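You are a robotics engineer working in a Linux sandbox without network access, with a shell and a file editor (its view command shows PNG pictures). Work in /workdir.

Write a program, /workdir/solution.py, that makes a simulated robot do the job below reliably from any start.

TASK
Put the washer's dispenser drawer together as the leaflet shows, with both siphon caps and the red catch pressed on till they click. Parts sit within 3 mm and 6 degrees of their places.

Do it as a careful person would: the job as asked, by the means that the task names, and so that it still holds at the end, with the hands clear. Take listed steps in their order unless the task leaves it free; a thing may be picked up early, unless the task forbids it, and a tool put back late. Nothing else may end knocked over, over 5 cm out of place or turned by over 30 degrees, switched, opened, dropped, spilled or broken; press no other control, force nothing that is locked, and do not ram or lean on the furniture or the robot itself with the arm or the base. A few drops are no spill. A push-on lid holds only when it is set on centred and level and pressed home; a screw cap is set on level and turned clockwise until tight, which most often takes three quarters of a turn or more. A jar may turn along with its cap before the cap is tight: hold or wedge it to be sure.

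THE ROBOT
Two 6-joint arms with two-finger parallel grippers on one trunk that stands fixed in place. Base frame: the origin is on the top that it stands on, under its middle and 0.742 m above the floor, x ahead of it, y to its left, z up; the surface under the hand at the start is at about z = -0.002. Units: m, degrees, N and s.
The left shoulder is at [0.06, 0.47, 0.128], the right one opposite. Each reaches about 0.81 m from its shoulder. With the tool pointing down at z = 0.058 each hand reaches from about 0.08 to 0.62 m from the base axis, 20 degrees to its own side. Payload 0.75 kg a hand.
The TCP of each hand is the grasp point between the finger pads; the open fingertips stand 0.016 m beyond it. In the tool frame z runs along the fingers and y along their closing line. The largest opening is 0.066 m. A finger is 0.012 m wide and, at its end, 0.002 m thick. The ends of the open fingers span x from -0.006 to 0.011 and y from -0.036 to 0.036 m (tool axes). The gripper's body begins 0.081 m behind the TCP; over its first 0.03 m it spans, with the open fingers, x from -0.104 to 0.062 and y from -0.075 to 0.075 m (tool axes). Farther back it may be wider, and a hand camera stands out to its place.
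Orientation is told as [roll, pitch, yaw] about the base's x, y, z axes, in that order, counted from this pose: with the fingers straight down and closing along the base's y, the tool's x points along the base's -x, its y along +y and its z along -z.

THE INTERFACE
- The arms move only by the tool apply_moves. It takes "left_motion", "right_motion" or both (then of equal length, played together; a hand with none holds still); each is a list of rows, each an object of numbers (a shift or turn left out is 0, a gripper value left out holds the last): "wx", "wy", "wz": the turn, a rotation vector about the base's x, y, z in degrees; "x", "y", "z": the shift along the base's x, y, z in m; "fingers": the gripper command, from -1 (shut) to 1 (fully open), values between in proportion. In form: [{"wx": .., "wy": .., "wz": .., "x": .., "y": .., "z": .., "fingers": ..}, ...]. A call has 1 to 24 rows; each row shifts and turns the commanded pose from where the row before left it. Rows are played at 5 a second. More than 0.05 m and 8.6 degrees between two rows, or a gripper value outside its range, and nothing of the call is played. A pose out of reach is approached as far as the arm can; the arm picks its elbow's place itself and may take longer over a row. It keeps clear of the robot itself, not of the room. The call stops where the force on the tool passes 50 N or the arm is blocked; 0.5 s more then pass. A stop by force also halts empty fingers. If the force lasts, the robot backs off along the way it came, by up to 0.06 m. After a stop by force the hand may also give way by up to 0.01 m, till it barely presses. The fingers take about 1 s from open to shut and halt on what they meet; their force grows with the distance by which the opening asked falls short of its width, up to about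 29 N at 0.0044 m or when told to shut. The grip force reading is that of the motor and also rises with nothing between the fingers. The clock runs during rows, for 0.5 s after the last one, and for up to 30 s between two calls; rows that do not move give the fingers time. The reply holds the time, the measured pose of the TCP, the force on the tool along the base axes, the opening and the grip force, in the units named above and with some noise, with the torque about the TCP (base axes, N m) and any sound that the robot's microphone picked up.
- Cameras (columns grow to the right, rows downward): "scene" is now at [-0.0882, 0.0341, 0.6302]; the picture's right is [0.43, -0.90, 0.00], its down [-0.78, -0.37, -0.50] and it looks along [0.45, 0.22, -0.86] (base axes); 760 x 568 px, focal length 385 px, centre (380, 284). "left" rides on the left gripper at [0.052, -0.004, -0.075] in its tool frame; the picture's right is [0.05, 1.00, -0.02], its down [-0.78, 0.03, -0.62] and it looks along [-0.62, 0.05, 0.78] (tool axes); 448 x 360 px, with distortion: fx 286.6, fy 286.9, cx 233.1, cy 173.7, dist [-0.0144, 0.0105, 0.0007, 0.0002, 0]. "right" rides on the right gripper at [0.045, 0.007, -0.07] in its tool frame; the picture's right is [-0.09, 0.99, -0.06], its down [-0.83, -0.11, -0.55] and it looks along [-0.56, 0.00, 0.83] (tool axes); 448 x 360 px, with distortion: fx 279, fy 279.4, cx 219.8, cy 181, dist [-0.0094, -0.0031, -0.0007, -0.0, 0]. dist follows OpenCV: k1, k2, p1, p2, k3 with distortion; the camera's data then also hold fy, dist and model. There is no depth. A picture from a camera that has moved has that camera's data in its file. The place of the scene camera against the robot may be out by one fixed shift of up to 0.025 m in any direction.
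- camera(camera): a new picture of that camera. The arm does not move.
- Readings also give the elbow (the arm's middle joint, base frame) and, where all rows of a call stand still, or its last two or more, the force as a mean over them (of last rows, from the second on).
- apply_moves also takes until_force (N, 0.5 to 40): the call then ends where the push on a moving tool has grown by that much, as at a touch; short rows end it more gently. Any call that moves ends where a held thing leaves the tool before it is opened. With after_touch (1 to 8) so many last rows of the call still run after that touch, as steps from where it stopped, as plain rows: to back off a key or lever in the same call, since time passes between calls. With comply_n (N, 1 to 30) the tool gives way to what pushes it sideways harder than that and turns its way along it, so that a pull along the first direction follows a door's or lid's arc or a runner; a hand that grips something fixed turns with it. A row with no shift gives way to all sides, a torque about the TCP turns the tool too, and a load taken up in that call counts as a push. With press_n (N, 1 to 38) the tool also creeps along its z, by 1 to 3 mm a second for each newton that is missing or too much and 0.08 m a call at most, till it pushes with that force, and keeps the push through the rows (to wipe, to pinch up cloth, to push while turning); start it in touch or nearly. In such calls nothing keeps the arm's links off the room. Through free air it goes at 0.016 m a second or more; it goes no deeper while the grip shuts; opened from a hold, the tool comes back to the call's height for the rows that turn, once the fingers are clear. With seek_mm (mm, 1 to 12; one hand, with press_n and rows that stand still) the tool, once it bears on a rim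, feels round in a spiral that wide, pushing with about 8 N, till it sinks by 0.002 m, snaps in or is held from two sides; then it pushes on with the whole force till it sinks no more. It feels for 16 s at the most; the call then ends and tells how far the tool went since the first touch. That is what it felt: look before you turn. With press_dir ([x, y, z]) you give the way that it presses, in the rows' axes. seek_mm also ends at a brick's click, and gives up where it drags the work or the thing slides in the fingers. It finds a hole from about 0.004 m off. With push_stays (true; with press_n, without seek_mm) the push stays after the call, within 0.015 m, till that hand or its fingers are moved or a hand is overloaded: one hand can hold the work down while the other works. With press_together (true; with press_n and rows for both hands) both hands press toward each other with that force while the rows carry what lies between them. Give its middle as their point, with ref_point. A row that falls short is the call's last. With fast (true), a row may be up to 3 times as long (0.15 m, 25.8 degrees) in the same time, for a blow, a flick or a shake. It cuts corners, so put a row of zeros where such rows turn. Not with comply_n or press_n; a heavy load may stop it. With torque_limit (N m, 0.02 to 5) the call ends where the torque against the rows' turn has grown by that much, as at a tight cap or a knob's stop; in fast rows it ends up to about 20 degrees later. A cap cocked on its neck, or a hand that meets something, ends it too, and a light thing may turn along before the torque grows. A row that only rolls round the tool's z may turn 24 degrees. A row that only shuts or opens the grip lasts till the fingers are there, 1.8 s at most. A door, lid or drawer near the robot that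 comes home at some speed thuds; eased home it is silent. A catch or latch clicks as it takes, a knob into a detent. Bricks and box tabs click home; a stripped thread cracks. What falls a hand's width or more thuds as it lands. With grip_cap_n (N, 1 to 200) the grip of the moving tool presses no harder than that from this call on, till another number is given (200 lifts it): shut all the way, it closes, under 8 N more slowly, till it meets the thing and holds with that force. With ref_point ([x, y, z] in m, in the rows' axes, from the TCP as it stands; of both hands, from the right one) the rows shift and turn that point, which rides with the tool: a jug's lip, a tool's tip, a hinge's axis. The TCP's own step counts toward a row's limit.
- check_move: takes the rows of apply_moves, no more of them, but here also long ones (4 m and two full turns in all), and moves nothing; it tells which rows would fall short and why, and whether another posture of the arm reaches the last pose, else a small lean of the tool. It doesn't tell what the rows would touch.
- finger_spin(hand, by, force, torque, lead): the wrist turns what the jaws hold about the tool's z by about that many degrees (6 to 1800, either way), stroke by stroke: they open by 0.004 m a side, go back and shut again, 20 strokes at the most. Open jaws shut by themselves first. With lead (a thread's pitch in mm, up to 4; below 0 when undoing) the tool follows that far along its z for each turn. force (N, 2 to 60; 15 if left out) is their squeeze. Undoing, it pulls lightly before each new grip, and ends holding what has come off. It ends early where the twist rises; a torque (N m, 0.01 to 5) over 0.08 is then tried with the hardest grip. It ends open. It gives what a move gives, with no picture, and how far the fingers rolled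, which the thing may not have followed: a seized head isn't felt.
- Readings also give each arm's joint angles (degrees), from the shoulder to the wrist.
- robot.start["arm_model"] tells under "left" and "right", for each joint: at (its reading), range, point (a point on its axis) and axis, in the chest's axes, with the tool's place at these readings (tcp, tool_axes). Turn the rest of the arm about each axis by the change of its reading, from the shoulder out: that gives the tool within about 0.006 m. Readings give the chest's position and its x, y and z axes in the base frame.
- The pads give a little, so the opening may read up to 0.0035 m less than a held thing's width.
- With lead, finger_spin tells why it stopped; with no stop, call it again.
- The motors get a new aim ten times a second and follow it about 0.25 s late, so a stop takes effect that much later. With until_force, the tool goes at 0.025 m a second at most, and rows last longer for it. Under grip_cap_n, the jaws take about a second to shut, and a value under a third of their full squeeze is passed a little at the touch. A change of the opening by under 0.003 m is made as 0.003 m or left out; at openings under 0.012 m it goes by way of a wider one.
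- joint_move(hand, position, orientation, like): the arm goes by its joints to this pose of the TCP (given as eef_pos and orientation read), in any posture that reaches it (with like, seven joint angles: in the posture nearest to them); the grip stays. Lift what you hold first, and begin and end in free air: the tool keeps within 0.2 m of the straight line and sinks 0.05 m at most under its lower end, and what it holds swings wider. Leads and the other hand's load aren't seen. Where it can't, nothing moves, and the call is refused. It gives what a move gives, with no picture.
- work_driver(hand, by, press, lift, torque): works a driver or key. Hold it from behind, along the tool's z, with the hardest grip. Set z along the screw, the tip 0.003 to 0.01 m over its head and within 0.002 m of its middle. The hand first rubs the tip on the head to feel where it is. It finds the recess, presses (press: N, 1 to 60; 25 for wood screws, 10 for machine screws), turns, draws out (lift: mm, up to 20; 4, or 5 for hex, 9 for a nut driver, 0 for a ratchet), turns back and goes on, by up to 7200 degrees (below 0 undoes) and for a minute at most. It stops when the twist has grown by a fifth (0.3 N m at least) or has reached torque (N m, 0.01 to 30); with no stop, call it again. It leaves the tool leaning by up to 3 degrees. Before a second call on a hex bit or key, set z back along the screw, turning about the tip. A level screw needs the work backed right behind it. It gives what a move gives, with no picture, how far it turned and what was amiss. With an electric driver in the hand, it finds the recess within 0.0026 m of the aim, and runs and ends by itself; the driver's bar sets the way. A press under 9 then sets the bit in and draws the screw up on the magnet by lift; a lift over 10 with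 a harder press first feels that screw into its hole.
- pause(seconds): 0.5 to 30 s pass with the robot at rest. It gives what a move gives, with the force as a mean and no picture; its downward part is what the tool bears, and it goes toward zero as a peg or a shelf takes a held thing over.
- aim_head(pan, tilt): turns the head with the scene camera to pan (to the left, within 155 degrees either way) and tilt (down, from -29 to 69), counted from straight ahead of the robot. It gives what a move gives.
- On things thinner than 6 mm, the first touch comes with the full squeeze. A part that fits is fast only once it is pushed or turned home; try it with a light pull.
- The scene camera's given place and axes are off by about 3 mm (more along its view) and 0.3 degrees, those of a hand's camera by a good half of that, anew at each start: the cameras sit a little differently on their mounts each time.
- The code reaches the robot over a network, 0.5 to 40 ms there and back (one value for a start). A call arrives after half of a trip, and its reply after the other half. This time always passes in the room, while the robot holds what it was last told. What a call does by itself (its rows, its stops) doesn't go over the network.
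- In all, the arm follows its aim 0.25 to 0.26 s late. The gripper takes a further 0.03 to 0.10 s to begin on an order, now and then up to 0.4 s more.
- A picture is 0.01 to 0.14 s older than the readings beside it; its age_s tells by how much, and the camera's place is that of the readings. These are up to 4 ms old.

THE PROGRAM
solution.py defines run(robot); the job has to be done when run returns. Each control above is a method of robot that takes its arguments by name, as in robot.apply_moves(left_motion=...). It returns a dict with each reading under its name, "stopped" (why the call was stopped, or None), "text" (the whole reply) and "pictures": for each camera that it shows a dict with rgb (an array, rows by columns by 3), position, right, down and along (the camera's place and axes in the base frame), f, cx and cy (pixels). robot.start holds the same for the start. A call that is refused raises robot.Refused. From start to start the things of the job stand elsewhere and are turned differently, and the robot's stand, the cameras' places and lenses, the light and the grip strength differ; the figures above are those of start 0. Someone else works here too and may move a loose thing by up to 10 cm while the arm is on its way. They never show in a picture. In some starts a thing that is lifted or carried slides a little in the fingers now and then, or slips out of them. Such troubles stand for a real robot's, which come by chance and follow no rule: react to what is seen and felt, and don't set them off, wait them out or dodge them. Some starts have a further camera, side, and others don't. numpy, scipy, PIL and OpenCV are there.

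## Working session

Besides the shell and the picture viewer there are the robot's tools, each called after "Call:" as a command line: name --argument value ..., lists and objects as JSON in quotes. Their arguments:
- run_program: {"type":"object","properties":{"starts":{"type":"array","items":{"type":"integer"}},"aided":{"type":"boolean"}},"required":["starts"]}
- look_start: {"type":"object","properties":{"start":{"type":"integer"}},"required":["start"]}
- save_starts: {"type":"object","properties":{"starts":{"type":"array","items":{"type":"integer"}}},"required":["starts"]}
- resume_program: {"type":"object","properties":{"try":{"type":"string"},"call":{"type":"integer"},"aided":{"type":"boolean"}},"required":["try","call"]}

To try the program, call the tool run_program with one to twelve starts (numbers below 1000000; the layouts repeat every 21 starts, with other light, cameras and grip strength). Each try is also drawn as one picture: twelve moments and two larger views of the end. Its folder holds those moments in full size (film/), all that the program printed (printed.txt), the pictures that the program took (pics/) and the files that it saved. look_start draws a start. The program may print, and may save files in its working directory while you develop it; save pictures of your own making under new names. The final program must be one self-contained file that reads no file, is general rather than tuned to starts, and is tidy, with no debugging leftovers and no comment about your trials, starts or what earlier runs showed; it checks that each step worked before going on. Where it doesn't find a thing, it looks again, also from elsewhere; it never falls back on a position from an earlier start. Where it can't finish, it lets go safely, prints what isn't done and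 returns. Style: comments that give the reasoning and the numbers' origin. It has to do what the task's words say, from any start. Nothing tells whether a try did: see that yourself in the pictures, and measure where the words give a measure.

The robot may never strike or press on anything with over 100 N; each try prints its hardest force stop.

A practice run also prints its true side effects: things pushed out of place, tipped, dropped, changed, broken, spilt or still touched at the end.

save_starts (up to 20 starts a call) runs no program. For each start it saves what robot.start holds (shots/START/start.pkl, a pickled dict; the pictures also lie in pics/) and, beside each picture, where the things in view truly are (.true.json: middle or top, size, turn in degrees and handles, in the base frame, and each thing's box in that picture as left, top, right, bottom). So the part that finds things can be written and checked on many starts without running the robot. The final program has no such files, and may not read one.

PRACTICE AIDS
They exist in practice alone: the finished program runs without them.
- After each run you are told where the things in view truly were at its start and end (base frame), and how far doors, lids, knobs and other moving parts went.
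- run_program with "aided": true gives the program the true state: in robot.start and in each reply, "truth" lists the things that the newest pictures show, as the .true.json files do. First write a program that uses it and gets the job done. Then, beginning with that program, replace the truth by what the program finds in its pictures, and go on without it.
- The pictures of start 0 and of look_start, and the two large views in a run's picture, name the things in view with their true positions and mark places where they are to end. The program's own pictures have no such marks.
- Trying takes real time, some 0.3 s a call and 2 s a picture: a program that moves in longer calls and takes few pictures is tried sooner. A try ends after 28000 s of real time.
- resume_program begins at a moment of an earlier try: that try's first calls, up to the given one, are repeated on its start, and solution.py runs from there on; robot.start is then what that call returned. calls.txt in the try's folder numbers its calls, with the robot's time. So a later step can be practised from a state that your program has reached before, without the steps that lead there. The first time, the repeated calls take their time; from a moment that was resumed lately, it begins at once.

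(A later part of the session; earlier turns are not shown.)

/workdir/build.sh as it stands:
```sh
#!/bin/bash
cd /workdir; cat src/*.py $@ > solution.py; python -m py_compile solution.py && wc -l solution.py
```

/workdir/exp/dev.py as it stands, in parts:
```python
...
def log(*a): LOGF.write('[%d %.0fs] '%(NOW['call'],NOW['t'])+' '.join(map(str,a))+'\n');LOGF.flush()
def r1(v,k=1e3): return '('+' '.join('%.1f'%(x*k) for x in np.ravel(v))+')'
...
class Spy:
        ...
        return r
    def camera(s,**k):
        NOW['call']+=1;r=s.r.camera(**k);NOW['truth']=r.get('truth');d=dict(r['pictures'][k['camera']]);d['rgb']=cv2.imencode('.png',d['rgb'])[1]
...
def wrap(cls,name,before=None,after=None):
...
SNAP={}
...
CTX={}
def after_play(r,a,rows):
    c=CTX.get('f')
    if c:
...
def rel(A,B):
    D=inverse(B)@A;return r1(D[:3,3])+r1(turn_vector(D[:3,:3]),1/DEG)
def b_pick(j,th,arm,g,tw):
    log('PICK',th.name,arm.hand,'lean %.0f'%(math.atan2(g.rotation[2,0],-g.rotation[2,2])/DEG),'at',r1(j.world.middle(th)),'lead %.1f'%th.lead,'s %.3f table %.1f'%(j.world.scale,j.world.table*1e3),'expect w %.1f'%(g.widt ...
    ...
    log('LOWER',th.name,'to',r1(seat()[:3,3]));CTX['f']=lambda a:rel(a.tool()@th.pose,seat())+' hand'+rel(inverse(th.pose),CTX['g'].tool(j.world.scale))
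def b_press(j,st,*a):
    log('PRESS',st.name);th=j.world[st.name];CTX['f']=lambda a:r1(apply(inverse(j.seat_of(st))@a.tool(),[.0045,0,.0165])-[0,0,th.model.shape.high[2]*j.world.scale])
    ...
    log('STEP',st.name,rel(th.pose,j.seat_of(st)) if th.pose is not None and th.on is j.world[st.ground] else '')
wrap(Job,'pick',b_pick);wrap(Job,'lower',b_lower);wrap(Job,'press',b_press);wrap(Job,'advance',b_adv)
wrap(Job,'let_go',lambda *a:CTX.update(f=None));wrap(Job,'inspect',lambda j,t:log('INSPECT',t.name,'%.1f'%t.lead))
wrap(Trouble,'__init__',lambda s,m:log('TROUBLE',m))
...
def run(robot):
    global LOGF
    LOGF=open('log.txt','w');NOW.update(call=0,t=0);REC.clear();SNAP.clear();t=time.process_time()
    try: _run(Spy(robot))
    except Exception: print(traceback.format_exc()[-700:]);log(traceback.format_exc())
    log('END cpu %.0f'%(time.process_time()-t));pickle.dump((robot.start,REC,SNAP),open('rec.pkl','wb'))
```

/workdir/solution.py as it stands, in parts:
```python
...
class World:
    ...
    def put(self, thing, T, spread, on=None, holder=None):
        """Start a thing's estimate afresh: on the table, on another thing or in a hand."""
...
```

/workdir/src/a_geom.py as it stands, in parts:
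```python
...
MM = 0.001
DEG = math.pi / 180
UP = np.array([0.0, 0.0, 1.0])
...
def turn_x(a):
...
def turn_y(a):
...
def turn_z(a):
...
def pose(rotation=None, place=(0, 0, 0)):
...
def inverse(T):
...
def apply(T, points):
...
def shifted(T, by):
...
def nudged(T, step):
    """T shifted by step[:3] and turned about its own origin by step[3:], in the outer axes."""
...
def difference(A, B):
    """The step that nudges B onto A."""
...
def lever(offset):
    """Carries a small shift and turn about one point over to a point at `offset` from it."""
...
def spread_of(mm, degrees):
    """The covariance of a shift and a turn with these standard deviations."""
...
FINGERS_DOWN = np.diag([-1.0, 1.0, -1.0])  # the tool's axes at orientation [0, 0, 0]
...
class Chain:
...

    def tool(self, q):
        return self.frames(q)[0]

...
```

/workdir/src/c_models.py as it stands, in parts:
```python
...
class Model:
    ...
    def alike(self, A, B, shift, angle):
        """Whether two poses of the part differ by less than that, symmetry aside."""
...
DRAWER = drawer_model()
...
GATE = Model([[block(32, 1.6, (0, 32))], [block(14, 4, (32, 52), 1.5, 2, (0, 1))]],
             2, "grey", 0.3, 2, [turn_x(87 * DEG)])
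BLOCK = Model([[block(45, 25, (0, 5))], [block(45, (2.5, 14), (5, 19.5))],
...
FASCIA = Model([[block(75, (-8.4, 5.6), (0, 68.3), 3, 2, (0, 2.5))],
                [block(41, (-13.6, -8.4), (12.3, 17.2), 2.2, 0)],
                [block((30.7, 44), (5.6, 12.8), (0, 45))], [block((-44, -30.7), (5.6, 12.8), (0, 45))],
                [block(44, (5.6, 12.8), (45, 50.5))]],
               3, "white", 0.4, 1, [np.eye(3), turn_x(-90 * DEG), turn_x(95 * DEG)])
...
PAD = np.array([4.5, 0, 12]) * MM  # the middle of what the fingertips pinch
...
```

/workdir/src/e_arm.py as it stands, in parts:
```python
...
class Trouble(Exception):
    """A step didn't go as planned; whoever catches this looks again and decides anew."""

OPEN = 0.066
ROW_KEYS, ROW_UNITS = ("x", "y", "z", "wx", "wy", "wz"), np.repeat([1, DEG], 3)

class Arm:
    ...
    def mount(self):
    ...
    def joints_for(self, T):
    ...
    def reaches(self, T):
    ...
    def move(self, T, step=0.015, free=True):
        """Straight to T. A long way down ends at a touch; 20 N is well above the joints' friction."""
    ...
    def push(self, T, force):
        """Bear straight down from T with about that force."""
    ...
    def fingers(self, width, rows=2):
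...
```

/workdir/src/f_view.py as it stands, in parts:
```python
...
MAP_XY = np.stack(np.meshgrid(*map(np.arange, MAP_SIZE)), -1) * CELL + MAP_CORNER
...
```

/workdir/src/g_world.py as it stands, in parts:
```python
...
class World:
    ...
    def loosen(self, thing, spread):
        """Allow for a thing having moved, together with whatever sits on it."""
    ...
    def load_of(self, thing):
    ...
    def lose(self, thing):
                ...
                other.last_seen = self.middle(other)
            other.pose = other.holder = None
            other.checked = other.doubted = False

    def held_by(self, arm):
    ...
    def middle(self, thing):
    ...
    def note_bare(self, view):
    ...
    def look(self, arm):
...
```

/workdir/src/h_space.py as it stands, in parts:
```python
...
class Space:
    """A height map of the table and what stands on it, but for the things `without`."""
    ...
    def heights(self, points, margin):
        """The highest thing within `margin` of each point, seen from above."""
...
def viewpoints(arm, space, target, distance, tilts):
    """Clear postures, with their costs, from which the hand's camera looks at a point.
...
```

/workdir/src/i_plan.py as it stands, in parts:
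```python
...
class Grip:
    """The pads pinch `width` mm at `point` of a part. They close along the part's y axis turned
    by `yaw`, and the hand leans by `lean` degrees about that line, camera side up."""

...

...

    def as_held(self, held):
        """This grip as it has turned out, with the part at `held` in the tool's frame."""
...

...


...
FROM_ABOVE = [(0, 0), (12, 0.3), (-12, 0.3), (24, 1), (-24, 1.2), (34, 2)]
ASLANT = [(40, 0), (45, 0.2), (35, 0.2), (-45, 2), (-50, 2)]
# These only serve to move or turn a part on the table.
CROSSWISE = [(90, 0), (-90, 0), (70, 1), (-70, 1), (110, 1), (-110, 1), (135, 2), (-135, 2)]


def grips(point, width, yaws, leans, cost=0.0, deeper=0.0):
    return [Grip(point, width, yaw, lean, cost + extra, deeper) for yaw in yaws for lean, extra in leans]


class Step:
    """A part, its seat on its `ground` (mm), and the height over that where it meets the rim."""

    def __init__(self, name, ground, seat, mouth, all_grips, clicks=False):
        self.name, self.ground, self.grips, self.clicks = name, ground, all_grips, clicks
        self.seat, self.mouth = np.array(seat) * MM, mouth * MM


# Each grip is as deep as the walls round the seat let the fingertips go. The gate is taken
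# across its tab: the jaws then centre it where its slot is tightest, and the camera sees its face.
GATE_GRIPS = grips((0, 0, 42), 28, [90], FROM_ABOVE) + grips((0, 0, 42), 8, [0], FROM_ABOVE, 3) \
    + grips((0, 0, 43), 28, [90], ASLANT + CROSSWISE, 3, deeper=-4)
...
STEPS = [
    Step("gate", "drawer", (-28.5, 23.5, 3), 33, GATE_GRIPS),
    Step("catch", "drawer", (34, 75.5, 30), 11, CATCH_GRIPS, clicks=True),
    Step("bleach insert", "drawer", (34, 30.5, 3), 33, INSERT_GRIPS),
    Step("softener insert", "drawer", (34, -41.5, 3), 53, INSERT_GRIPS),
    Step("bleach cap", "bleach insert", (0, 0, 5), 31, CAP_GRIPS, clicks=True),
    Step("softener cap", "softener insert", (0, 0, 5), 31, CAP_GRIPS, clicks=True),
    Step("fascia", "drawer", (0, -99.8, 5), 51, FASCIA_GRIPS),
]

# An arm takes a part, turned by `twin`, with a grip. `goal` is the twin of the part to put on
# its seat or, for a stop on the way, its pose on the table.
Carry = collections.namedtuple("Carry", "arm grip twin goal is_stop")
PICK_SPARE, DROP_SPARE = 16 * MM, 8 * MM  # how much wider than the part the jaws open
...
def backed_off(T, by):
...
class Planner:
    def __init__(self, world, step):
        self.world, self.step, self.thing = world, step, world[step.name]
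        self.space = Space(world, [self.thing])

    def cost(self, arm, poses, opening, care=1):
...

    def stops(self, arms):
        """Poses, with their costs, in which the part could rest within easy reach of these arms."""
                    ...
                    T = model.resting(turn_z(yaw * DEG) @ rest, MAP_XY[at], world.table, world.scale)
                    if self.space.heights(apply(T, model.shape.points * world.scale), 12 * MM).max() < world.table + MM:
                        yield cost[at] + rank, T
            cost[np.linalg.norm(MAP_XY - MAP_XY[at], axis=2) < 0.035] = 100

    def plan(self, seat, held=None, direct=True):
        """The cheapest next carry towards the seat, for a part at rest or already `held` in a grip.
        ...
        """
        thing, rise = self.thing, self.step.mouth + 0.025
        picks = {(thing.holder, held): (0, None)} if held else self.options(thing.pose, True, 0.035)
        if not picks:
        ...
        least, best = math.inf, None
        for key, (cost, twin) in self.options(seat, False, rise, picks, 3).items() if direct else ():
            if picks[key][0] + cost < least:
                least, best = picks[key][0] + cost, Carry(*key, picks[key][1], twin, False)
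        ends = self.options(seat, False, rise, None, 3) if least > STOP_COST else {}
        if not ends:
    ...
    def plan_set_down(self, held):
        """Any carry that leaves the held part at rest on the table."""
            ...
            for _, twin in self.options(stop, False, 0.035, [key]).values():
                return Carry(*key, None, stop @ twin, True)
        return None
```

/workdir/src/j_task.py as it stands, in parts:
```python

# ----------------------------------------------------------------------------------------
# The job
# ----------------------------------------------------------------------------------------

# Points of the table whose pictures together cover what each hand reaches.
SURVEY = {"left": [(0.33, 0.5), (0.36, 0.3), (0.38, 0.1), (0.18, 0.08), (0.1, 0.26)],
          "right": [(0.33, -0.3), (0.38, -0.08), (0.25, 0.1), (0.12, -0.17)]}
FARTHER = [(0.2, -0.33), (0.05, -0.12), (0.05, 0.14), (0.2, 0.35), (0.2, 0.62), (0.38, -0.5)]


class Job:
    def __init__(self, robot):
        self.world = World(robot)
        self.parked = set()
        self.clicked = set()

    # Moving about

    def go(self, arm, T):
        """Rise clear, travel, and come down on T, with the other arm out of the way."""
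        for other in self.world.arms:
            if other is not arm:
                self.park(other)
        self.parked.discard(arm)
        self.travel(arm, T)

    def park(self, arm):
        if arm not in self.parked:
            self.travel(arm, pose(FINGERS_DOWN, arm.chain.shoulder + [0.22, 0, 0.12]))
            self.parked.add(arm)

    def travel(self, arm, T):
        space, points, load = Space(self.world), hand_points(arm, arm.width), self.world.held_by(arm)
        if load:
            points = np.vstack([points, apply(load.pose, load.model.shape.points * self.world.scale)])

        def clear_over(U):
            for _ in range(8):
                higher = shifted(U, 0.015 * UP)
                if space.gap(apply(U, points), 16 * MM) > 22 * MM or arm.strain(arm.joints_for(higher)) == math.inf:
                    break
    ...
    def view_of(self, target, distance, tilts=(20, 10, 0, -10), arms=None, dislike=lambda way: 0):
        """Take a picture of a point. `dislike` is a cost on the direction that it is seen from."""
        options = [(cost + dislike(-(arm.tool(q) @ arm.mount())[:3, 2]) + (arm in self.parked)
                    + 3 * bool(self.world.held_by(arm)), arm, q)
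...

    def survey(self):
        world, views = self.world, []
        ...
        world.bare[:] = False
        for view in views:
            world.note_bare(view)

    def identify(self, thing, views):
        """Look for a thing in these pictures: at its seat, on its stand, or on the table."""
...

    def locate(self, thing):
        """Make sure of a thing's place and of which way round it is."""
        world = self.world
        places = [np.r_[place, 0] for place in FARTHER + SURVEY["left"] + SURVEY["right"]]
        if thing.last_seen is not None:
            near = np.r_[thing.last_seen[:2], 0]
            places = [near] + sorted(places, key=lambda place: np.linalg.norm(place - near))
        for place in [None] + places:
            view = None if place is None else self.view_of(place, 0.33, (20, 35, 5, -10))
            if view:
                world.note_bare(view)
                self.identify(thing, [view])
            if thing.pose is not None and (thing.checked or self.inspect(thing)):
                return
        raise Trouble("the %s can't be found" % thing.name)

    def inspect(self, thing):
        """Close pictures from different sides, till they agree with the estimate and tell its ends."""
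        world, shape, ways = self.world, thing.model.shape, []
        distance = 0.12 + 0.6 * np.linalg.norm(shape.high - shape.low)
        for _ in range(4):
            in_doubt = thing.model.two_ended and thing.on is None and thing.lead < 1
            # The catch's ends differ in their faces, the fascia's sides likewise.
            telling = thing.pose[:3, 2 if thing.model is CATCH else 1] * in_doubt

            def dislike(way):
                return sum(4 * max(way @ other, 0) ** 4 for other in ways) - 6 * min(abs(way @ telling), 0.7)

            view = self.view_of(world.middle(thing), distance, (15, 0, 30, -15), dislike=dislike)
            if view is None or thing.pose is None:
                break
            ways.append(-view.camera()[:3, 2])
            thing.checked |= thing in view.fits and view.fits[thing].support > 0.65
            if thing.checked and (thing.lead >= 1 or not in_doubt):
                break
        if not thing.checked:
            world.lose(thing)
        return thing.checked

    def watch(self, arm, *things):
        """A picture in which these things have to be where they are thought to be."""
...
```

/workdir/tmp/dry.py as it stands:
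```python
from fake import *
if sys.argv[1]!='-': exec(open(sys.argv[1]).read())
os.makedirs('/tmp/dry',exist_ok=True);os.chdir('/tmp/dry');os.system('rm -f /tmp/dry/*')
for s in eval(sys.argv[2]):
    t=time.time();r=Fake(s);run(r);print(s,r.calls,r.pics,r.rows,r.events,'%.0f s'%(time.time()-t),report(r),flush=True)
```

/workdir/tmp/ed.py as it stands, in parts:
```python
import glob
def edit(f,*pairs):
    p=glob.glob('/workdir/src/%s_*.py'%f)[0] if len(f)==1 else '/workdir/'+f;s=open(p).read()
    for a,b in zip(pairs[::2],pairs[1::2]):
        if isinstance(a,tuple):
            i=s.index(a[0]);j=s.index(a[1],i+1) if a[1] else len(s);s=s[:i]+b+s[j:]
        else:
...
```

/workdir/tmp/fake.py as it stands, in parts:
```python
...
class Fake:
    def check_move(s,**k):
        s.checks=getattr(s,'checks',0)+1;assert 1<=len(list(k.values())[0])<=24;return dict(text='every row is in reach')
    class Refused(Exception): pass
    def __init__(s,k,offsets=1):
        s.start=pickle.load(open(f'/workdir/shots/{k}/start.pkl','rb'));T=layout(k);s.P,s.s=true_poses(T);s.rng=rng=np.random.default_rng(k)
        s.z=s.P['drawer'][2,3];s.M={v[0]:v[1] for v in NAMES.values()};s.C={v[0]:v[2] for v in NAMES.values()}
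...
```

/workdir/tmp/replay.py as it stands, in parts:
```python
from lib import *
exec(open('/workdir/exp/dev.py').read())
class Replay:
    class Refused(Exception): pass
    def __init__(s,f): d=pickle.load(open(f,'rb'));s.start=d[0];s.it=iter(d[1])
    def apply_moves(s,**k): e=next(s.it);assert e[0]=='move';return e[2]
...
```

View /workdir/tmp/a.png

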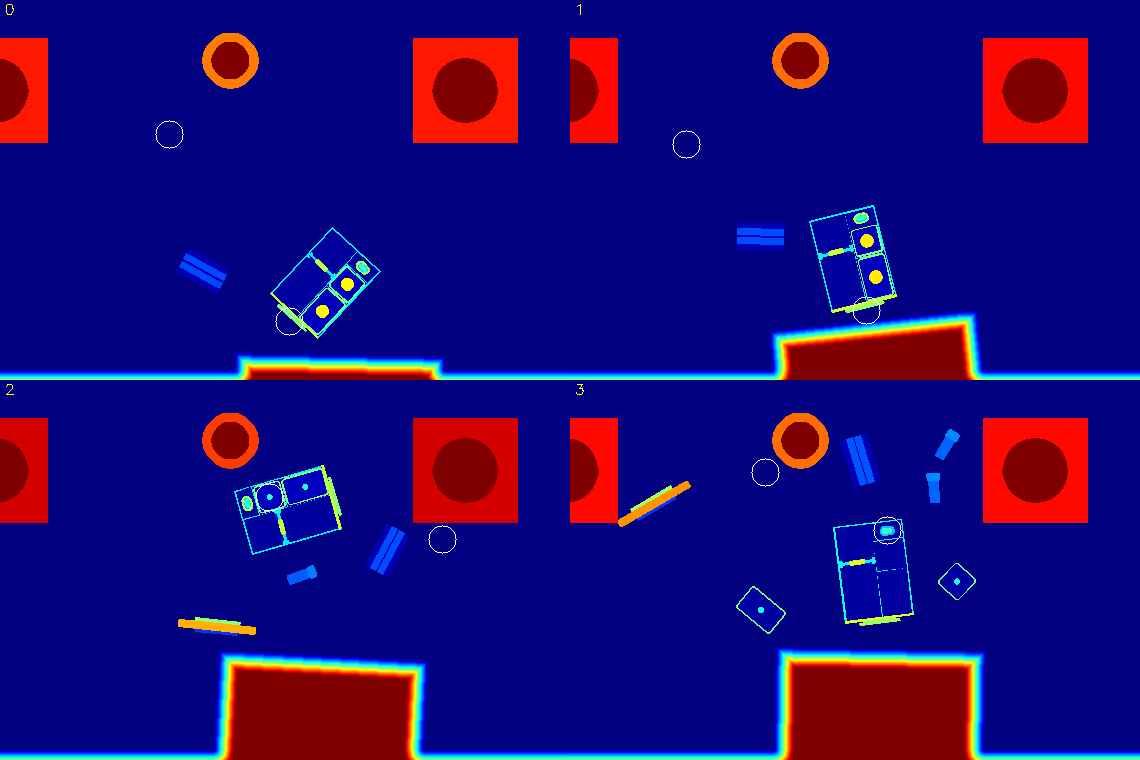

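```bash
cd /workdir && export OMP_NUM_THREADS=1 OPENBLAS_NUM_THREADS=1 && python - <<'E'
import sys;sys.path.insert(0,'tmp')
from ed import edit
edit('c','[turn_x(87 * DEG)])','[turn_x(87 * DEG), np.eye(3)])')
edit('i',
('    """The pads pinch','    def tool('),'''    """The pads pinch `width` mm at `point` of a part. They close along the y axis of `frame`, a
    rotation of the part's axes; the hand leans by `lean` degrees about that line, camera side up."""

    def __init__(self, point, width, frame, lean, cost, deeper):
        self.point, self.width, self.cost = np.array(point) * MM, width * MM, cost
        self.rotation = frame @ FINGERS_DOWN @ turn_y(lean * DEG)
        self.pad = PAD - [0, 0, deeper * MM]

''',
('def grips(','class Step'),'''ALONG_X, ALONG_Y, ALONG_Z = turn_z(90 * DEG), np.eye(3), turn_x(-90 * DEG)
REVERSED = turn_z(180 * DEG)


def grips(point, width, frames, leans, cost=0.0, deeper=0.0):
    return [Grip(point, width, frame, lean, cost + extra, deeper) for frame in frames for lean, extra in leans]


''','(-135, 2)]\n\n\nALONG','(-135, 2)]\nALONG',
('GATE_GRIPS = ','STEPS = '),'''GATE_GRIPS = (grips((0, 0, 42), 28, [ALONG_X], FROM_ABOVE)
              + grips((0, 0, 42), 8, [ALONG_Y], FROM_ABOVE, 4)
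              + grips((0, 0, 43), 28, [ALONG_X], ASLANT + CROSSWISE, 3, deeper=-4))
CATCH_GRIPS = (grips((0, 0, 12), 28, [ALONG_X], ASLANT + FROM_ABOVE + CROSSWISE, deeper=-0.5)
               + grips((0, 0, 11), 22, [ALONG_Z, ALONG_Z @ REVERSED], FROM_ABOVE, 2))
INSERT_GRIPS = (grips((0, 0, 39.5), 52.4, [ALONG_X], FROM_ABOVE)
                + grips((0, 0, 42), 52.4, [ALONG_X], FROM_ABOVE, 0.5)
                + grips((0, 0, 41), 52.4, [ALONG_X], ASLANT + CROSSWISE, 3))
BLEACH_GRIPS = INSERT_GRIPS + grips((0, 24.6, 39), 3.2, [ALONG_Y, REVERSED], FROM_ABOVE + ASLANT, 6)
SOFTENER_GRIPS = INSERT_GRIPS + grips((0, 39.6, 39), 3.2, [ALONG_Y, REVERSED], FROM_ABOVE + ASLANT, 6)
CAP_GRIPS = (grips((0, 0, 48), 23, [ALONG_Y], ASLANT + FROM_ABOVE, deeper=2.5)
             + grips((0, 0, 33), 18, [ALONG_Y], CROSSWISE, deeper=2)
             + grips((0, 0, 27), 54, [ALONG_Z, ALONG_Z @ REVERSED], [(0, 0)], 4))
FASCIA_GRIPS = grips((0, -1.35, 58.5), 13.9, [ALONG_Y, REVERSED], FROM_ABOVE)
DRAWER_GRIPS = (grips((-62.5, -15, 29), 3, [ALONG_X, ALONG_X @ REVERSED], FROM_ABOVE)
                + grips((-28, 92, 29), 3, [ALONG_Y, REVERSED], FROM_ABOVE, 0.5))

''',
'''
# An arm takes a part''','''SLIDE = Step("drawer", None, (0, 0, 0), 0, DRAWER_GRIPS)

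# An arm takes a part''',
'''    def __init__(self, world, step):
        self.world, self.step, self.thing = world, step, world[step.name]
        self.space = Space(world, [self.thing])
''','''    def __init__(self, world, step, without=()):
        self.world, self.step, self.thing = world, step, world[step.name]
        self.space = Space(world, [self.thing, *without])

    def has_room(self, T):
        points = apply(T, self.thing.model.shape.points * self.world.scale)
        return self.space.heights(points, 12 * MM).max() < self.world.table + MM
''',
'''                    if self.space.heights(apply(T, model.shape.points * world.scale), 12 * MM).max() < world.table + MM:
''','''                    if self.has_room(T):
''',
'''    def stops(self''','''    def endings(self, seat, among=None):
        return self.options(seat, False, self.step.mouth + 0.025, among, 3)

    def stops(self''',
'''        thing, rise = self.thing, self.step.mouth + 0.025
''','''        thing = self.thing
''','self.options(seat, False, rise, picks, 3)','self.endings(seat, picks)','self.options(seat, False, rise, None, 3)','self.endings(seat)',
'''                return Carry(*key, None, stop @ twin, True)
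        return None
''','''                return Carry(*key, None, stop @ twin, True)
        return None


def plan_slide(world, step, seat, home):
    """Where a seat is hard to reach: a slide of the drawer that makes it much easier.

    The drawer stays within 35 mm and 20 degrees of `home`, so it still counts as in its place.
    """
    drawer = world["drawer"]
    placer, mover = (Planner(world, each, world.load_of(drawer)) for each in (step, SLIDE))

    def effort(T):
        return min([cost for cost, _ in placer.endings(T @ inverse(drawer.pose) @ seat).values()] + [math.inf])

    least, best = effort(drawer.pose) - 4, None
    picks = mover.options(drawer.pose, True, 0.035) if least > 0 else {}
    for way, yaw in itertools.product(range(0, 360, 30), (0, -10, 10, -20, 20)) if picks else ():
        T = nudged(home, np.r_[turn_z(way * DEG)[0] * 0.035, 0, 0, yaw * DEG])
        cost = effort(T) + abs(yaw) / 50 if mover.has_room(T) else math.inf
        for key, (extra, _) in mover.options(T, False, 0.035, picks).items() if cost < least else ():
            if cost + (picks[key][0] + extra) / 2 < least:
                least, best = cost + (picks[key][0] + extra) / 2, Carry(*key, np.eye(4), T, True)
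    return best
''')
edit('g','''            other.pose = other.holder = None
''','''            other.pose = other.holder = other.on = None
''')
open('src/j_place.py','w').write('''

# ----------------------------------------------------------------------------------------
# Lowering a part into its seat
# ----------------------------------------------------------------------------------------

class Descent:
    """Takes a held part down to the pose target(), whose rim it meets `mouth` above that."""

    def __init__(self, world, thing, target, mouth):
        self.world, self.thing, self.arm = world, thing, thing.holder
        self.target, self.mouth = target, mouth
        self.offset = np.zeros(3)

    def aim(self, rise):
        return shifted(self.target() @ pose(None, self.offset), rise * UP) @ inverse(self.thing.pose)

    def miss(self):
        return self.arm.miss(self.aim(0), self.thing.pose[:3, 3])

    def centre(self, play):
        """Come down to just over the rim. Joints that keep moving one way stick least, so the
        sideways corrections are made on the way down, and from higher up again if need be."""
        rise, lowest = self.miss()[2], self.mouth + 2.5 * MM
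        for _ in range(16):
            centred = np.linalg.norm(self.miss()[:2]) < play
            if rise > lowest:
                rise = max(rise - (4 if centred else 2) * MM, lowest)
            elif centred:
                return
            else:
                rise += 4 * MM
            self.arm.move(self.aim(rise))

    def sink(self):
        """Go on down till the part bears on something. True if that is the seat."""
        arm, held = self.arm, self.thing.pose
        rise, check = self.miss()[2], self.mouth - 3 * MM
        while rise > -9 * MM and self.miss()[2] - rise < 4 * MM and arm.force[2] < 9:
            # On a rim, a part may just swivel between the pads with hardly more force than the
            # joints' friction shows (4 N), so it has to be looked at.
            if rise > 7 * MM and (rise < check or arm.force[2] > 4.3):
                self.world.look(arm)
                check = check if rise >= check else -1
                if np.linalg.norm(difference(self.thing.pose, held)[3:]) > 4 * DEG:
                    return False
            rise -= 3 * MM
            arm.move(self.aim(rise), free=False)
        return self.miss()[2] < 7 * MM


def bear_down(arm, limit):
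    """Push harder and harder from where the tool is, till something snaps in or at `limit` N."""
    snaps, T = arm.snaps, arm.tool()
    for force in range(4, limit + 24, 4):
        arm.push(T, force)
        if arm.snaps > snaps or arm.force[2] > limit:
            break
    arm.push(arm.tool(), 0)
''')
E
git mv src/j_task.py src/k_task.py 2>/dev/null || mv src/j_task.py src/k_task.py
python - <<'E'
import sys;sys.path.insert(0,'/workdir/tmp')
from ed import edit
edit('i',('class Step:','# Each grip'),'''class Step:
    """A part and its seat on its `ground`, the height over the seat at which it meets the rim,
    and how closely it has to be centred there (all in mm)."""

    def __init__(self, name, ground, seat, mouth, play, all_grips, clicks=False):
        self.name, self.ground, self.grips, self.clicks = name, ground, all_grips, clicks
        self.seat, self.mouth, self.play = np.array(seat) * MM, mouth * MM, play * MM


''','33, GATE_GRIPS','33, 0.5, GATE_GRIPS','11, CATCH_GRIPS','11, 0.7, CATCH_GRIPS','33, INSERT_GRIPS','33, 0.9, BLEACH_GRIPS','53, INSERT_GRIPS','53, 0.9, SOFTENER_GRIPS',
'"bleach insert", (0, 0, 5), 31,','"bleach insert", (0, 0, 5), 31, 0.8,','"softener insert", (0, 0, 5), 31,','"softener insert", (0, 0, 5), 31, 0.8,','51, FASCIA','51, 0.5, FASCIA','0, DRAWER_GRIPS','0, 0, DRAWER_GRIPS')
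edit('k',
('        self.parked = set()','    def park('),'''        self.parked = set()
        self.done = []          # the steps that are finished
        self.sought = set()     # things that a whole search hasn't found
        self.carry = None       # how the part in hand is held, and where it goes
        self.home = None        # where the drawer stood when it was found
        self.snaps = 0          # how many snaps had been heard when the part came over its seat
        self.presses = 0        # how often the fingertips have pressed it since
        self.jammed = False     # whether it wouldn't go in as it is held now

    # Moving about

    def clear_for(self, arm):
        for other in self.world.arms:
            if other is not arm:
                self.park(other)

    def go(self, arm, T):
        self.clear_for(arm)
        self.parked.discard(arm)
        self.travel(arm, T)

''',
'''    def travel(self, arm, T):
''','''    def travel(self, arm, T):
        """Rise clear, cross over, and come down on T."""
''',
('        options = [(cost + dislike','    def survey('),'''        world, space = self.world, Space(self.world)
        options = [(cost + dislike(-(arm.tool(q) @ arm.mount())[:3, 2]) + (arm in self.parked)
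                    + 3 * bool(world.held_by(arm)), arm, q)
                   for arm in arms or world.arms for cost, q in viewpoints(arm, space, target, distance, tilts)]
        for _, arm, q in sorted(options, key=lambda option: option[0])[:6]:
            self.clear_for(arm)
            if arm.reaches(arm.tool(q)):
                self.go(arm, arm.tool(q))
                if arm.width < 0.06 and not world.held_by(arm):
                    arm.fingers(OPEN)
                return world.look(arm)
        return None

''',
('    def locate(','    def inspect('),'''    def locate(self, thing):
        """Make sure of a thing's place and of which way round it is; search if it isn't there."""
        if thing.pose is not None and (thing.checked or self.inspect(thing)):
            return True
        places = [np.r_[place, 0] for place in FARTHER + SURVEY["left"] + SURVEY["right"]]
        if thing.last_seen is not None:
            near = np.r_[thing.last_seen[:2], 0]
            places = [near] + sorted(places, key=lambda place: np.linalg.norm(place - near))
        # A second search looks from nearer and lower down.
        distance, tilts = (0.27, (0, 15, -10, 30)) if thing in self.sought else (0.33, (20, 35, 5, -10))
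        for place in places:
            view = self.view_of(place, distance, tilts)
            if view:
                self.world.note_bare(view)
                self.identify(thing, [view])
                if thing.pose is not None and self.inspect(thing):
                    return True
        return False

    def take_stock(self, step):
        """Know where everything is, since the rest has to be steered round as well."""
        world = self.world
        for thing in world.things:
            if thing.holder and thing.holder.width < 0.3 * self.carry.grip.width:
                world.lose(thing)
            fitted = next((other for other in self.done if other.name == thing.name), None)
            needed = thing.name in ("drawer", step.name)
            if fitted and thing.pose is None:
                world.put(thing, self.seat_of(fitted), spread_of(1, 1), on=world[fitted.ground])
            if fitted or thing.holder or thing in self.sought and not needed:
                continue
            if needed or thing.doubted or thing.pose is None:
                thing.checked &= not thing.doubted
                if self.locate(thing):
                    thing.doubted = False
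                    self.sought.discard(thing)
                elif thing in self.sought:
                    raise Impossible("the %s can't be found" % thing.name)
                else:
                    self.sought.add(thing)
                    raise Trouble("the %s hasn't been found yet" % thing.name)
        if self.home is None or not DRAWER.alike(self.home, world["drawer"].pose, 0.05, 30 * DEG):
            self.home = world["drawer"].pose

''',
('    def watch(',None),'''    def watch(self, arm, thing):
        """A picture in which this thing, if in view, has to be where it is thought to be."""
        if thing in self.world.look(arm).missed:
            thing.doubted = True
            raise Trouble("the %s isn't where it was" % thing.name)

    # Handling them

    def seat_of(self, step):
        return self.world[step.ground].pose @ pose(None, step.seat * self.world.scale)

    def at_seat(self, step, mm, degrees):
        thing = self.world[step.name]
        return thing.on is self.world[step.ground] \\
            and thing.model.alike(thing.pose, self.seat_of(step), mm * MM, degrees * DEG)

    def snapped(self):
        return sum(arm.snaps for arm in self.world.arms) > self.snaps

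    def choose(self, step):
        """The next carry whose ends the robot agrees to reach."""
        world, thing, seat = self.world, self.world[step.name], self.seat_of(step)
        planner = Planner(world, step)
        for _ in range(10):
            if thing.holder:
                carry = planner.plan(seat, self.carry.grip.as_held(thing.pose), not self.jammed) \\
                    or planner.plan(seat, self.carry.grip)
            else:
                carry = planner.plan(seat)
            if carry is None:
                break
            ends = [carry.goal if carry.is_stop else seat @ carry.goal]
            ends += [] if thing.holder else [thing.pose @ carry.twin]
            self.clear_for(carry.arm)
            if all(carry.arm.reaches(T @ carry.grip.tool(world.scale)) for T in ends):
                return carry
        thing.doubted = thing.holder is None
        raise Trouble("no grip takes the %s to its place" % step.name)

    def grasp(self, thing, carry):
        """Close the jaws on a thing, looking at it twice on the way in."""
        world, arm, planned = self.world, carry.arm, thing.pose
        opening = carry.grip.opening(world.scale, PICK_SPARE)

        def aim(back):
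            if not thing.model.alike(thing.pose, planned, 12 * MM, 12 * DEG):
                raise Trouble("the %s lies otherwise than planned" % thing.name)
            return backed_off(thing.pose @ carry.twin @ carry.grip.tool(world.scale), back)

        self.go(arm, aim(0.045))
        arm.fingers(opening)
        self.watch(arm, thing)
        arm.move(aim(0.025))
        self.watch(arm, thing)
        for back in (0.016, 0.008, 0.003, 0):
            arm.move(aim(back), free=back > 0)
        arm.fingers(0)
        width = carry.grip.width * world.scale
        if not max(width - 4.5 * MM, 0.3 * width) < arm.width < width + 2.5 * MM:
            arm.fingers(opening)
            arm.move(backed_off(arm.tool(), 0.04), free=False)
            thing.doubted = True
            raise Trouble("the grip on the %s missed" % thing.name)

    def pick(self, thing, carry):
        world, arm = self.world, carry.arm
        self.grasp(thing, carry)
        # The jaws centre the part and square it to themselves; the other errors stay.
        wanted, pinched = inverse(carry.grip.tool(world.scale)), pose(None, carry.grip.point * world.scale)
        off = difference(inverse(arm.tool()) @ thing.pose @ carry.twin @ pinched, wanted @ pinched)
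        held = nudged(pose(None, PAD), off * [1, 0, 1, 0, 1, 0]) @ shifted(wanted, -PAD)
        about = lever(held[:3, 3] - PAD)
        world.put(thing, held, about @ spread_of((1.2, 0.7, 1.2), (1.5, 2.5, 1.5)) @ about.T, holder=arm)
        thing.handled, self.jammed = True, False
        arm.move(shifted(arm.tool(), 0.035 * UP), 0.008, free=False)
        world.look(arm)

    def release(self, carry):
        arm = carry.arm
        arm.push(arm.tool(), 0)  # a tool that still pushed would lunge when it lets go
        arm.fingers(carry.grip.opening(self.world.scale, DROP_SPARE))
        arm.move(shifted(arm.tool(), 0.03 * UP), 0.008, free=False)
        self.world.look(arm)

    def slide_drawer(self, carry):
        world, drawer, arm = self.world, self.world["drawer"], carry.arm
        self.grasp(drawer, carry)
        before = arm.tool()
        try:
            arm.move(carry.goal @ inverse(drawer.pose) @ before, 0.004, free=False)
        finally:
            for thing in world.load_of(drawer):
                thing.pose = arm.tool() @ inverse(before) @ thing.pose
            world.loosen(drawer, spread_of(3, (1, 1, 3)))
            drawer.checked = False
            self.release(carry)

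    def set_down(self, thing, carry):
        world = self.world
        descent = Descent(world, thing, lambda: carry.goal, 0)
        self.go(carry.arm, descent.aim(0.025))
        world.look(carry.arm)
        carry.arm.move(descent.aim(6 * MM))
        if not descent.sink():
            world.bare &= np.linalg.norm(MAP_XY - world.middle(thing)[:2], axis=2) > 0.03
            raise Trouble("something is in the way under the %s" % thing.name)
        world.put(thing, carry.arm.tool() @ thing.pose, spread_of((3, 3, 1), (1.5, 1.5, 4)))
        self.release(carry)

    def insert(self, step, carry):
        world, thing, arm, drawer = self.world, self.world[step.name], carry.arm, self.world["drawer"]
        descent = Descent(world, thing, lambda: self.seat_of(step) @ carry.goal, step.mouth * world.scale)
        self.go(arm, descent.aim(descent.mouth + 0.025))
        self.snaps, self.presses = sum(each.snaps for each in world.arms), 0
        # Where the pictures err by more than the play, a millimetre to one side finds the way in.
        for offset in [(0, 0), (0, 0), (1, 0), (-1, 0), (0, 1), (0, -1)]:
            descent.offset = np.r_[offset, 0] * MM
            self.watch(arm, drawer)
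            if np.linalg.norm(difference(inverse(thing.pose), carry.grip.tool(world.scale))[3:]) > 15 * DEG:
                raise Trouble("the %s has swivelled in the fingers" % step.name)
            arm.move(descent.aim(descent.mouth + 0.011))
            self.watch(arm, drawer)
            descent.centre(step.play)
            arrived = descent.sink() or self.snapped()
            world.loosen(drawer, spread_of((1, 1, 0), (0, 0, 0.5)))
            if arrived:
                break
            arm.move(shifted(arm.tool(), (descent.mouth + 0.02 - descent.miss()[2]) * UP), 0.008, free=False)
        else:
            self.jammed = True
            raise Trouble("the %s doesn't go in" % step.name)
        if step.clicks and not self.snapped():
            bear_down(arm, 20)  # with more, the part would slide between the pads
        world.put(thing, arm.tool() @ thing.pose, spread_of((1.5, 1.5, 2.5), 2), on=world[step.ground])
        self.release(carry)

    def press(self, step):
        """Push a part home with the shut fingertips."""
        world, thing = self.world, self.world[step.name]
        planner, options = Planner(world, step), []

        def aim(rotation, tip, rise):
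            top = apply(thing.pose, [0, 0, thing.model.shape.high[2] * world.scale])
            return pose(rotation, top + rise * UP - rotation @ tip)

        for arm, yaw, (lean, cost) in itertools.product(world.arms, range(0, 360, 15), FROM_ABOVE):
            way = turn_z(yaw * DEG) @ FINGERS_DOWN @ turn_y(lean * DEG), np.array([4.5 - 5 * np.sign(lean), 0, 16.5]) * MM
            cost += planner.cost(arm, [aim(*way, 0), aim(*way, 0.025)], 0) + 2 * (arm in self.parked)
            if cost < math.inf:
                options.append((cost + 0.3 * np.abs(arm.joints_for(aim(*way, 0)) - arm.q).max(), arm, way))
        self.presses += 1
        if not options:
            raise Trouble("no hand gets at the %s" % step.name)
        _, arm, way = min(options, key=lambda option: option[0])
        self.go(arm, aim(*way, 0.025))
        self.watch(arm, world["drawer"])
        arm.fingers(0)
        for rise in (12, 7, 3, 0):
            arm.move(aim(*way, rise * MM), free=rise > 0)
        bear_down(arm, 36 if step.clicks else 12)  # push fits take up to 28 N, and friction hides some
        arm.move(aim(*way, 0.025), free=False)
        arm.fingers(0.05)
        world.loosen(thing, spread_of((0.5, 0.5, 3), 1))
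        world.look(arm)

    def advance(self, step):
        """Do the next thing that this step needs. True once there is nothing left to do."""
        world, thing = self.world, self.world[step.name]
        if step.clicks and thing.on is world[step.ground] and self.snapped():
            return True
        self.take_stock(step)
        if self.at_seat(step, 2.7, 5) and (not step.clicks or self.presses >= 2):
            return True
        if step.clicks and self.at_seat(step, 9, 12) and self.presses < 2:
            self.press(step)
            return False
        slide = None if thing.holder else plan_slide(world, step, self.seat_of(step), self.home)
        if slide:
            self.slide_drawer(slide)
            return False
        self.carry = self.choose(step)
        if not thing.holder:
            self.pick(thing, self.carry)
        if self.carry.is_stop:
            self.set_down(thing, self.carry)
        else:
            self.insert(step, self.carry)
        return False

    def finish(self):
        """Put down whatever is still in a hand, and take both hands away."""
        for step in STEPS:
            thing = self.world[step.name]
            if thing.holder and thing.holder.width > 0.3 * self.carry.grip.width:
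                carry = Planner(self.world, step).plan_set_down(self.carry.grip)
                if carry:
                    self.set_down(thing, carry)
        for arm in self.world.arms:
            self.park(arm)
        return True


def persist(action, tries):
    """Repeat an action until it reports that it is finished."""
    for _ in range(tries):
        try:
            if action():
                return
        except Trouble as trouble:
            print("Trying again:", trouble)
    raise Impossible("%d tries weren't enough" % tries)


def run(robot):
    job = Job(robot)
    try:
        persist(job.survey, 3)
        for step in STEPS:
            persist(functools.partial(job.advance, step), 10)
            job.done.append(step)
    except Impossible as reason:
        print("Not fitted (%s): %s" % (reason, ", ".join(step.name for step in STEPS if step not in job.done)))
    try:
        persist(job.finish, 3)
    except Impossible:
        print("The hands couldn't be taken clear.")
''',
'''        for view in views:
            world.note_bare(view)
''','''        for view in views:
            world.note_bare(view)
        return True
''')
edit('e','''OPEN = 0.066
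''','''class Impossible(Exception):
    """The job can't be finished."""


OPEN = 0.066
''')
edit('exp/dev.py','''    def camera(s''','''    def check_move(s,**k):
        r=s.r.check_move(**k);CHK.append(r['text'])
        if 'short' in r['text']: log('  CHECK',r['text'][:130])
        return r
    def camera(s''','REC=[]','REC=[];CHK=[]',
('def b_pick','def b_press'),'''def b_pick(j,th,c):
    arm,g,tw=c[:3]
    log('PICK',th.name,arm.hand,'lean %.0f'%(math.atan2(g.rotation[2,0],-g.rotation[2,2])/DEG),'at',r1(j.world.middle(th)),'lead %.1f'%th.lead,'s %.3f table %.1f'%(j.world.scale,j.world.table*1e3),'expect w %.1f'%(g.width*j.world.scale*1e3))
    CTX['f']=lambda a:'in hand '+rel(inverse(th.pose),g.tool(j.world.scale)) if th.holder else rel(a.tool(),th.pose@tw@g.tool(j.world.scale));CTX['g']=g
def b_lower(d,w,th,seat,mouth):
    log('LOWER',th.name,'to',r1(seat()[:3,3]),'mouth %.1f'%(mouth*1e3));CTX['f']=lambda a:rel(a.tool()@th.pose,seat())+' hand'+rel(inverse(th.pose),CTX['g'].tool(w.scale))
''',
('wrap(Job,\'pick\'',';wrap(Job,\'press\''),"wrap(Job,'grasp',b_pick);wrap(Descent,'__init__',b_lower);wrap(Descent,'sink',lambda d:log('sink'),lambda r,d:log('SUNK',r,r1(d.miss())))",
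"'let_go'","'release'","REC.clear();","REC.clear();CHK.clear();","pickle.dump((robot.start,REC,SNAP)","SNAP['chk']=CHK;pickle.dump((robot.start,REC,SNAP)")
edit('tmp/replay.py',"s.it=iter(d[1])","s.it=iter(d[1]);s.chk=iter(d[2]['chk'])\n    def check_move(s,**k): return dict(text=next(s.chk))")
E
cd /workdir; (python tmp/plans.py "[13,17,14]" &  python tmp/dry.py exp/dev.py "[8]"; wait); grep -E "STEP|PICK|LOWER|SUNK|PRESS|TROUBLE|END" /tmp/dry/log.txt | cut -c1-120 | head -70
```

```text
    ~~~~~~~~~^^^^^^^^^^^^^^^^^^^
  File "/workdir/src/k_task.py", line 247, in pick
    self.grasp(thing, carry)
    ~~~~~~~~~~^^^^^^^^^^^^^^
  File "<string>", line 26, in g
  File "/workdir/src/k_task.py", line 233, in grasp
    arm.move(aim(0.025))
    ~~~~~~~~^^^^^^^^^^^^
  File "/workdir/src/e_arm.py", line 169, in move
    self.follow(self.line(T, step), free, **guard)
    ~~~~~~~~~~~^^^^^^^^^^^^^^^^^^^^^^^^^^^^^^^^^^^
  File "/workdir/src/e_arm.py", line 148, in follow
    self._play(self._rows(aims + aims[-1:]), **options)
    ~~~~~~~~~~^^^^^^^^^^^^^^^^^^^^^^^^^^^^^^^^^^^^^^^^^
  File "<string>", line 27, in g
TypeError: after_play() got an unexpected keyword argument 'until_force'

8 30 20 331 [] 9 s gate [-180.9 -156.6    2. ] catch [-346.6 -144.2  -21.3] bleach insert [ 79.1 366.2  -3. ] softener insert [-119.7  218.5   -3. ] bleach cap [ 117.4 -384.3    4.1] softener cap [-176.1  216.8    4.1] fascia [-430.2  109.    -5.1] []
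13 11s L0(141>106)|L90(76>117)_L40(88>132)^L0(117>91)|L0(144>103)|L0(66>120)|L63(149>113)_L40(134>81)|L40(147>112)|L12(54>131)
17 8s L0(114>104)|R75(112>104)_L40(90>127)|L0(131>119)|R0(78>82)^L0(79>111)|L90(151>116)_L40(88>135)|L40(142>133)|R0(142>77)^L0(80>90)
14 2s L-12t(53>83)|R45(101>65)|L0(144>100)|L0(146>114)|R-90(78>74)_L40(83>119)|L90(70>118)_L40(91>135)|R0(132>80)^L0(82>117)
[34 47s] STEP gate 
[44 74s] PICK gate left lean -24 at (403.2 -57.7 29.3) lead 0.0 s 1.014 table -2.0 expect w 28.4
[48 81s] END cpu 9
```

```bash
cd /workdir && export OMP_NUM_THREADS=1 OPENBLAS_NUM_THREADS=1 && sed -i 's/def after_play(r,a,rows):/def after_play(r,a,rows,**k):/' exp/dev.py && python tmp/dry.py exp/dev.py "[8]"; grep -E "STEP|PICK|LOWER|SUNK|PRESS|TROUBLE|END" /tmp/dry/log.txt | cut -c1-100 | head -70
```

```text
Trying again: force
Trying again: force
Trying again: the fascia doesn't go in
Trying again: the fascia doesn't go in
Trying again: the fascia doesn't go in
Trying again: the fascia doesn't go in
Not fitted (10 tries weren't enough): fascia
8 667 191 3146 ['hit softener insert', 'hit softener insert'] 75 s gate [ -5.2 -20.8  -0.7] catch [-14.8 -11.7  -1.1] bleach insert [ -7.5 -10.6  -0.8] softener insert [  3.9 -10.2  -0.8] bleach cap [-0.1  0.1 -2.5] softener cap [ 0.5 -0.1 -2.2] fascia [-140.7  189.3   -6.1] ['bleach cap', 'catch', 'softener cap']
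[34 47s] STEP gate 
[44 74s] PICK gate left lean -24 at (403.2 -57.7 29.3) lead 0.0 s 1.014 table -2.0 expect w 28.4
[56 88s] LOWER gate to (411.8 181.2 0.9) mouth 33.5
[78 112s] SUNK True (0.4 0.4 -0.3)
[82 116s] STEP gate (0.6 0.0 -0.2)(0.3 0.1 -180.0)
[82 116s] STEP catch 
[88 127s] PICK catch right lean 40 at (291.2 -97.8 6.9) lead 1.0 s 1.015 table -2.2 expect w 28.4
[101 143s] LOWER catch to (126.0 0.0 -2.2) mouth 0.0
[109 156s] SUNK True (0.5 -0.1 0.5)
[113 160s] STEP catch 
[115 166s] PICK catch left lean 0 at (126.4 -0.0 9.4) lead 4.0 s 1.015 table -2.0 expect w 28.4
[127 179s] LOWER catch to (416.2 264.1 28.4) mouth 11.2
[142 196s] SUNK True (0.0 0.1 -0.5)
[152 204s] STEP catch (0.1 -0.0 -0.6)(0.4 0.0 179.6)
[152 204s] STEP bleach insert 
[156 209s] PICK bleach insert left lean 0 at (235.6 540.2 21.3) lead 0.0 s 1.015 table -2.1 expect w
[169 228s] LOWER bleach insert to (449.7 233.0 1.0) mouth 33.5
[193 258s] SUNK True (0.2 0.3 -0.2)
[197 261s] STEP bleach insert (0.3 0.3 -0.4)(0.1 -0.3 -180.0)
[197 261s] STEP softener insert 
[200 265s] PICK softener insert left lean -12 at (261.9 244.3 21.3) lead 0.0 s 1.015 table -2.1 expe
[212 280s] LOWER softener insert to (503.1 183.1 0.9) mouth 53.8
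[241 312s] SUNK True (0.4 0.2 -0.1)
[245 316s] STEP softener insert (0.4 -0.9 -0.7)(0.0 -0.0 179.8)
[245 316s] STEP bleach cap 
[248 321s] PICK bleach cap left lean 45 at (271.9 117.3 8.8) lead 3.0 s 1.015 table -2.2 expect w 23
[261 338s] LOWER bleach cap to (449.1 233.5 5.6) mouth 31.5
[284 367s] SUNK True (0.2 -0.1 -2.7)
[293 374s] STEP bleach cap (-0.8 -0.9 -6.0)(-1.6 -0.7 0.6)
[293 374s] STEP softener cap 
[297 380s] PICK softener cap left lean 40 at (349.5 510.4 8.9) lead 4.4 s 1.015 table -2.1 expect w 
[310 395s] LOWER softener cap to (503.4 183.3 5.6) mouth 31.5
[334 424s] SUNK True (0.2 0.2 -2.2)
[342 430s] STEP softener cap (0.6 -0.5 -2.6)(-0.5 -1.2 0.1)
[342 430s] STEP fascia 
[346 436s] PICK drawer left lean 0 at (448.9 186.6 26.4) lead 3.1 s 1.015 table -2.1 expect w 3.0
[357 449s] TROUBLE force
[361 452s] STEP fascia 
[365 457s] PICK drawer left lean 0 at (448.4 186.9 26.3) lead 3.1 s 1.015 table -2.1 expect w 3.0
[376 470s] TROUBLE force
[380 474s] STEP fascia 
[385 481s] PICK fascia right lean 0 at (150.3 -122.6 32.7) lead 1.8 s 1.015 table -2.1 expect w 14.1
[398 498s] LOWER fascia to (130.2 -0.4 -2.1) mouth 0.0
[406 510s] SUNK True (-0.4 -0.4 0.6)
[410 513s] STEP fascia 
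[413 523s] PICK fascia left lean 34 at (129.7 -0.4 33.4) lead 3.2 s 1.015 table -2.0 expect w 14.1
[425 537s] LOWER fascia to (503.2 121.2 3.3) mouth 51.8
[440 558s] SUNK False (-0.1 -0.2 43.9)
[455 571s] SUNK False (-0.1 -0.2 45.6)
[469 582s] SUNK False (-0.1 -0.3 45.8)
[481 593s] SUNK False (0.3 0.2 45.8)
[492 602s] SUNK False (-0.4 0.4 51.8)
[503 611s] SUNK False (-0.1 -0.3 46.0)
[504 613s] TROUBLE the fascia doesn't go in
[504 613s] STEP fascia 
[504 613s] LOWER fascia to (276.4 182.0 -2.0) mouth 0.0
[514 633s] SUNK True (0.6 -0.1 -0.0)
[518 636s] STEP fascia 
[518 636s] PICK fascia left lean 34 at (276.6 181.9 32.5) lead 3.2 s 1.015 table -2.0 expect w 14.1
[532 649s] LOWER fascia to (503.3 121.2 3.2) mouth 51.8
[548 672s] SUNK False (0.3 0.4 45.5)
[563 684s] SUNK False (0.1 0.1 45.8)
[578 696s] SUNK False (-0.0 0.1 45.5)
[592 708s] SUNK False (0.1 0.1 45.5)
[601 716s] SUNK False (-0.1 0.2 51.8)
[614 728s] SUNK False (-0.1 0.2 44.0)
[615 729s] TROUBLE the fascia doesn't go in
[615 729s] STEP fascia 
[615 729s] LOWER fascia to (276.0 182.4 -2.0) mouth 0.0
[624 741s] SUNK True (-0.0 -0.1 -0.1)
```

```bash
cd /workdir && ./build.sh exp/dev.py && cat > tmp/sum.sh <<'E'
#!/bin/bash
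for r in "$@"; do d=$(printf "/workdir/runs/%03d_start%s" ${r%_*} ${r#*_}); echo "== $r"
grep -E "STEP.*\(|PICK|LOWER|SUNK|PRESS|TROUBLE|END|TEXT|CHECK|lose" $d/log.txt | sed -E 's/ [0-9]+s\] +/] /; s/-0\.0/0/g; s/ s [0-9.]+ table.*//; s/ mouth.*//' | cut -c1-${W:-110}; done
E
chmod +x tmp/sum.sh
```

```text
2092 solution.py
```

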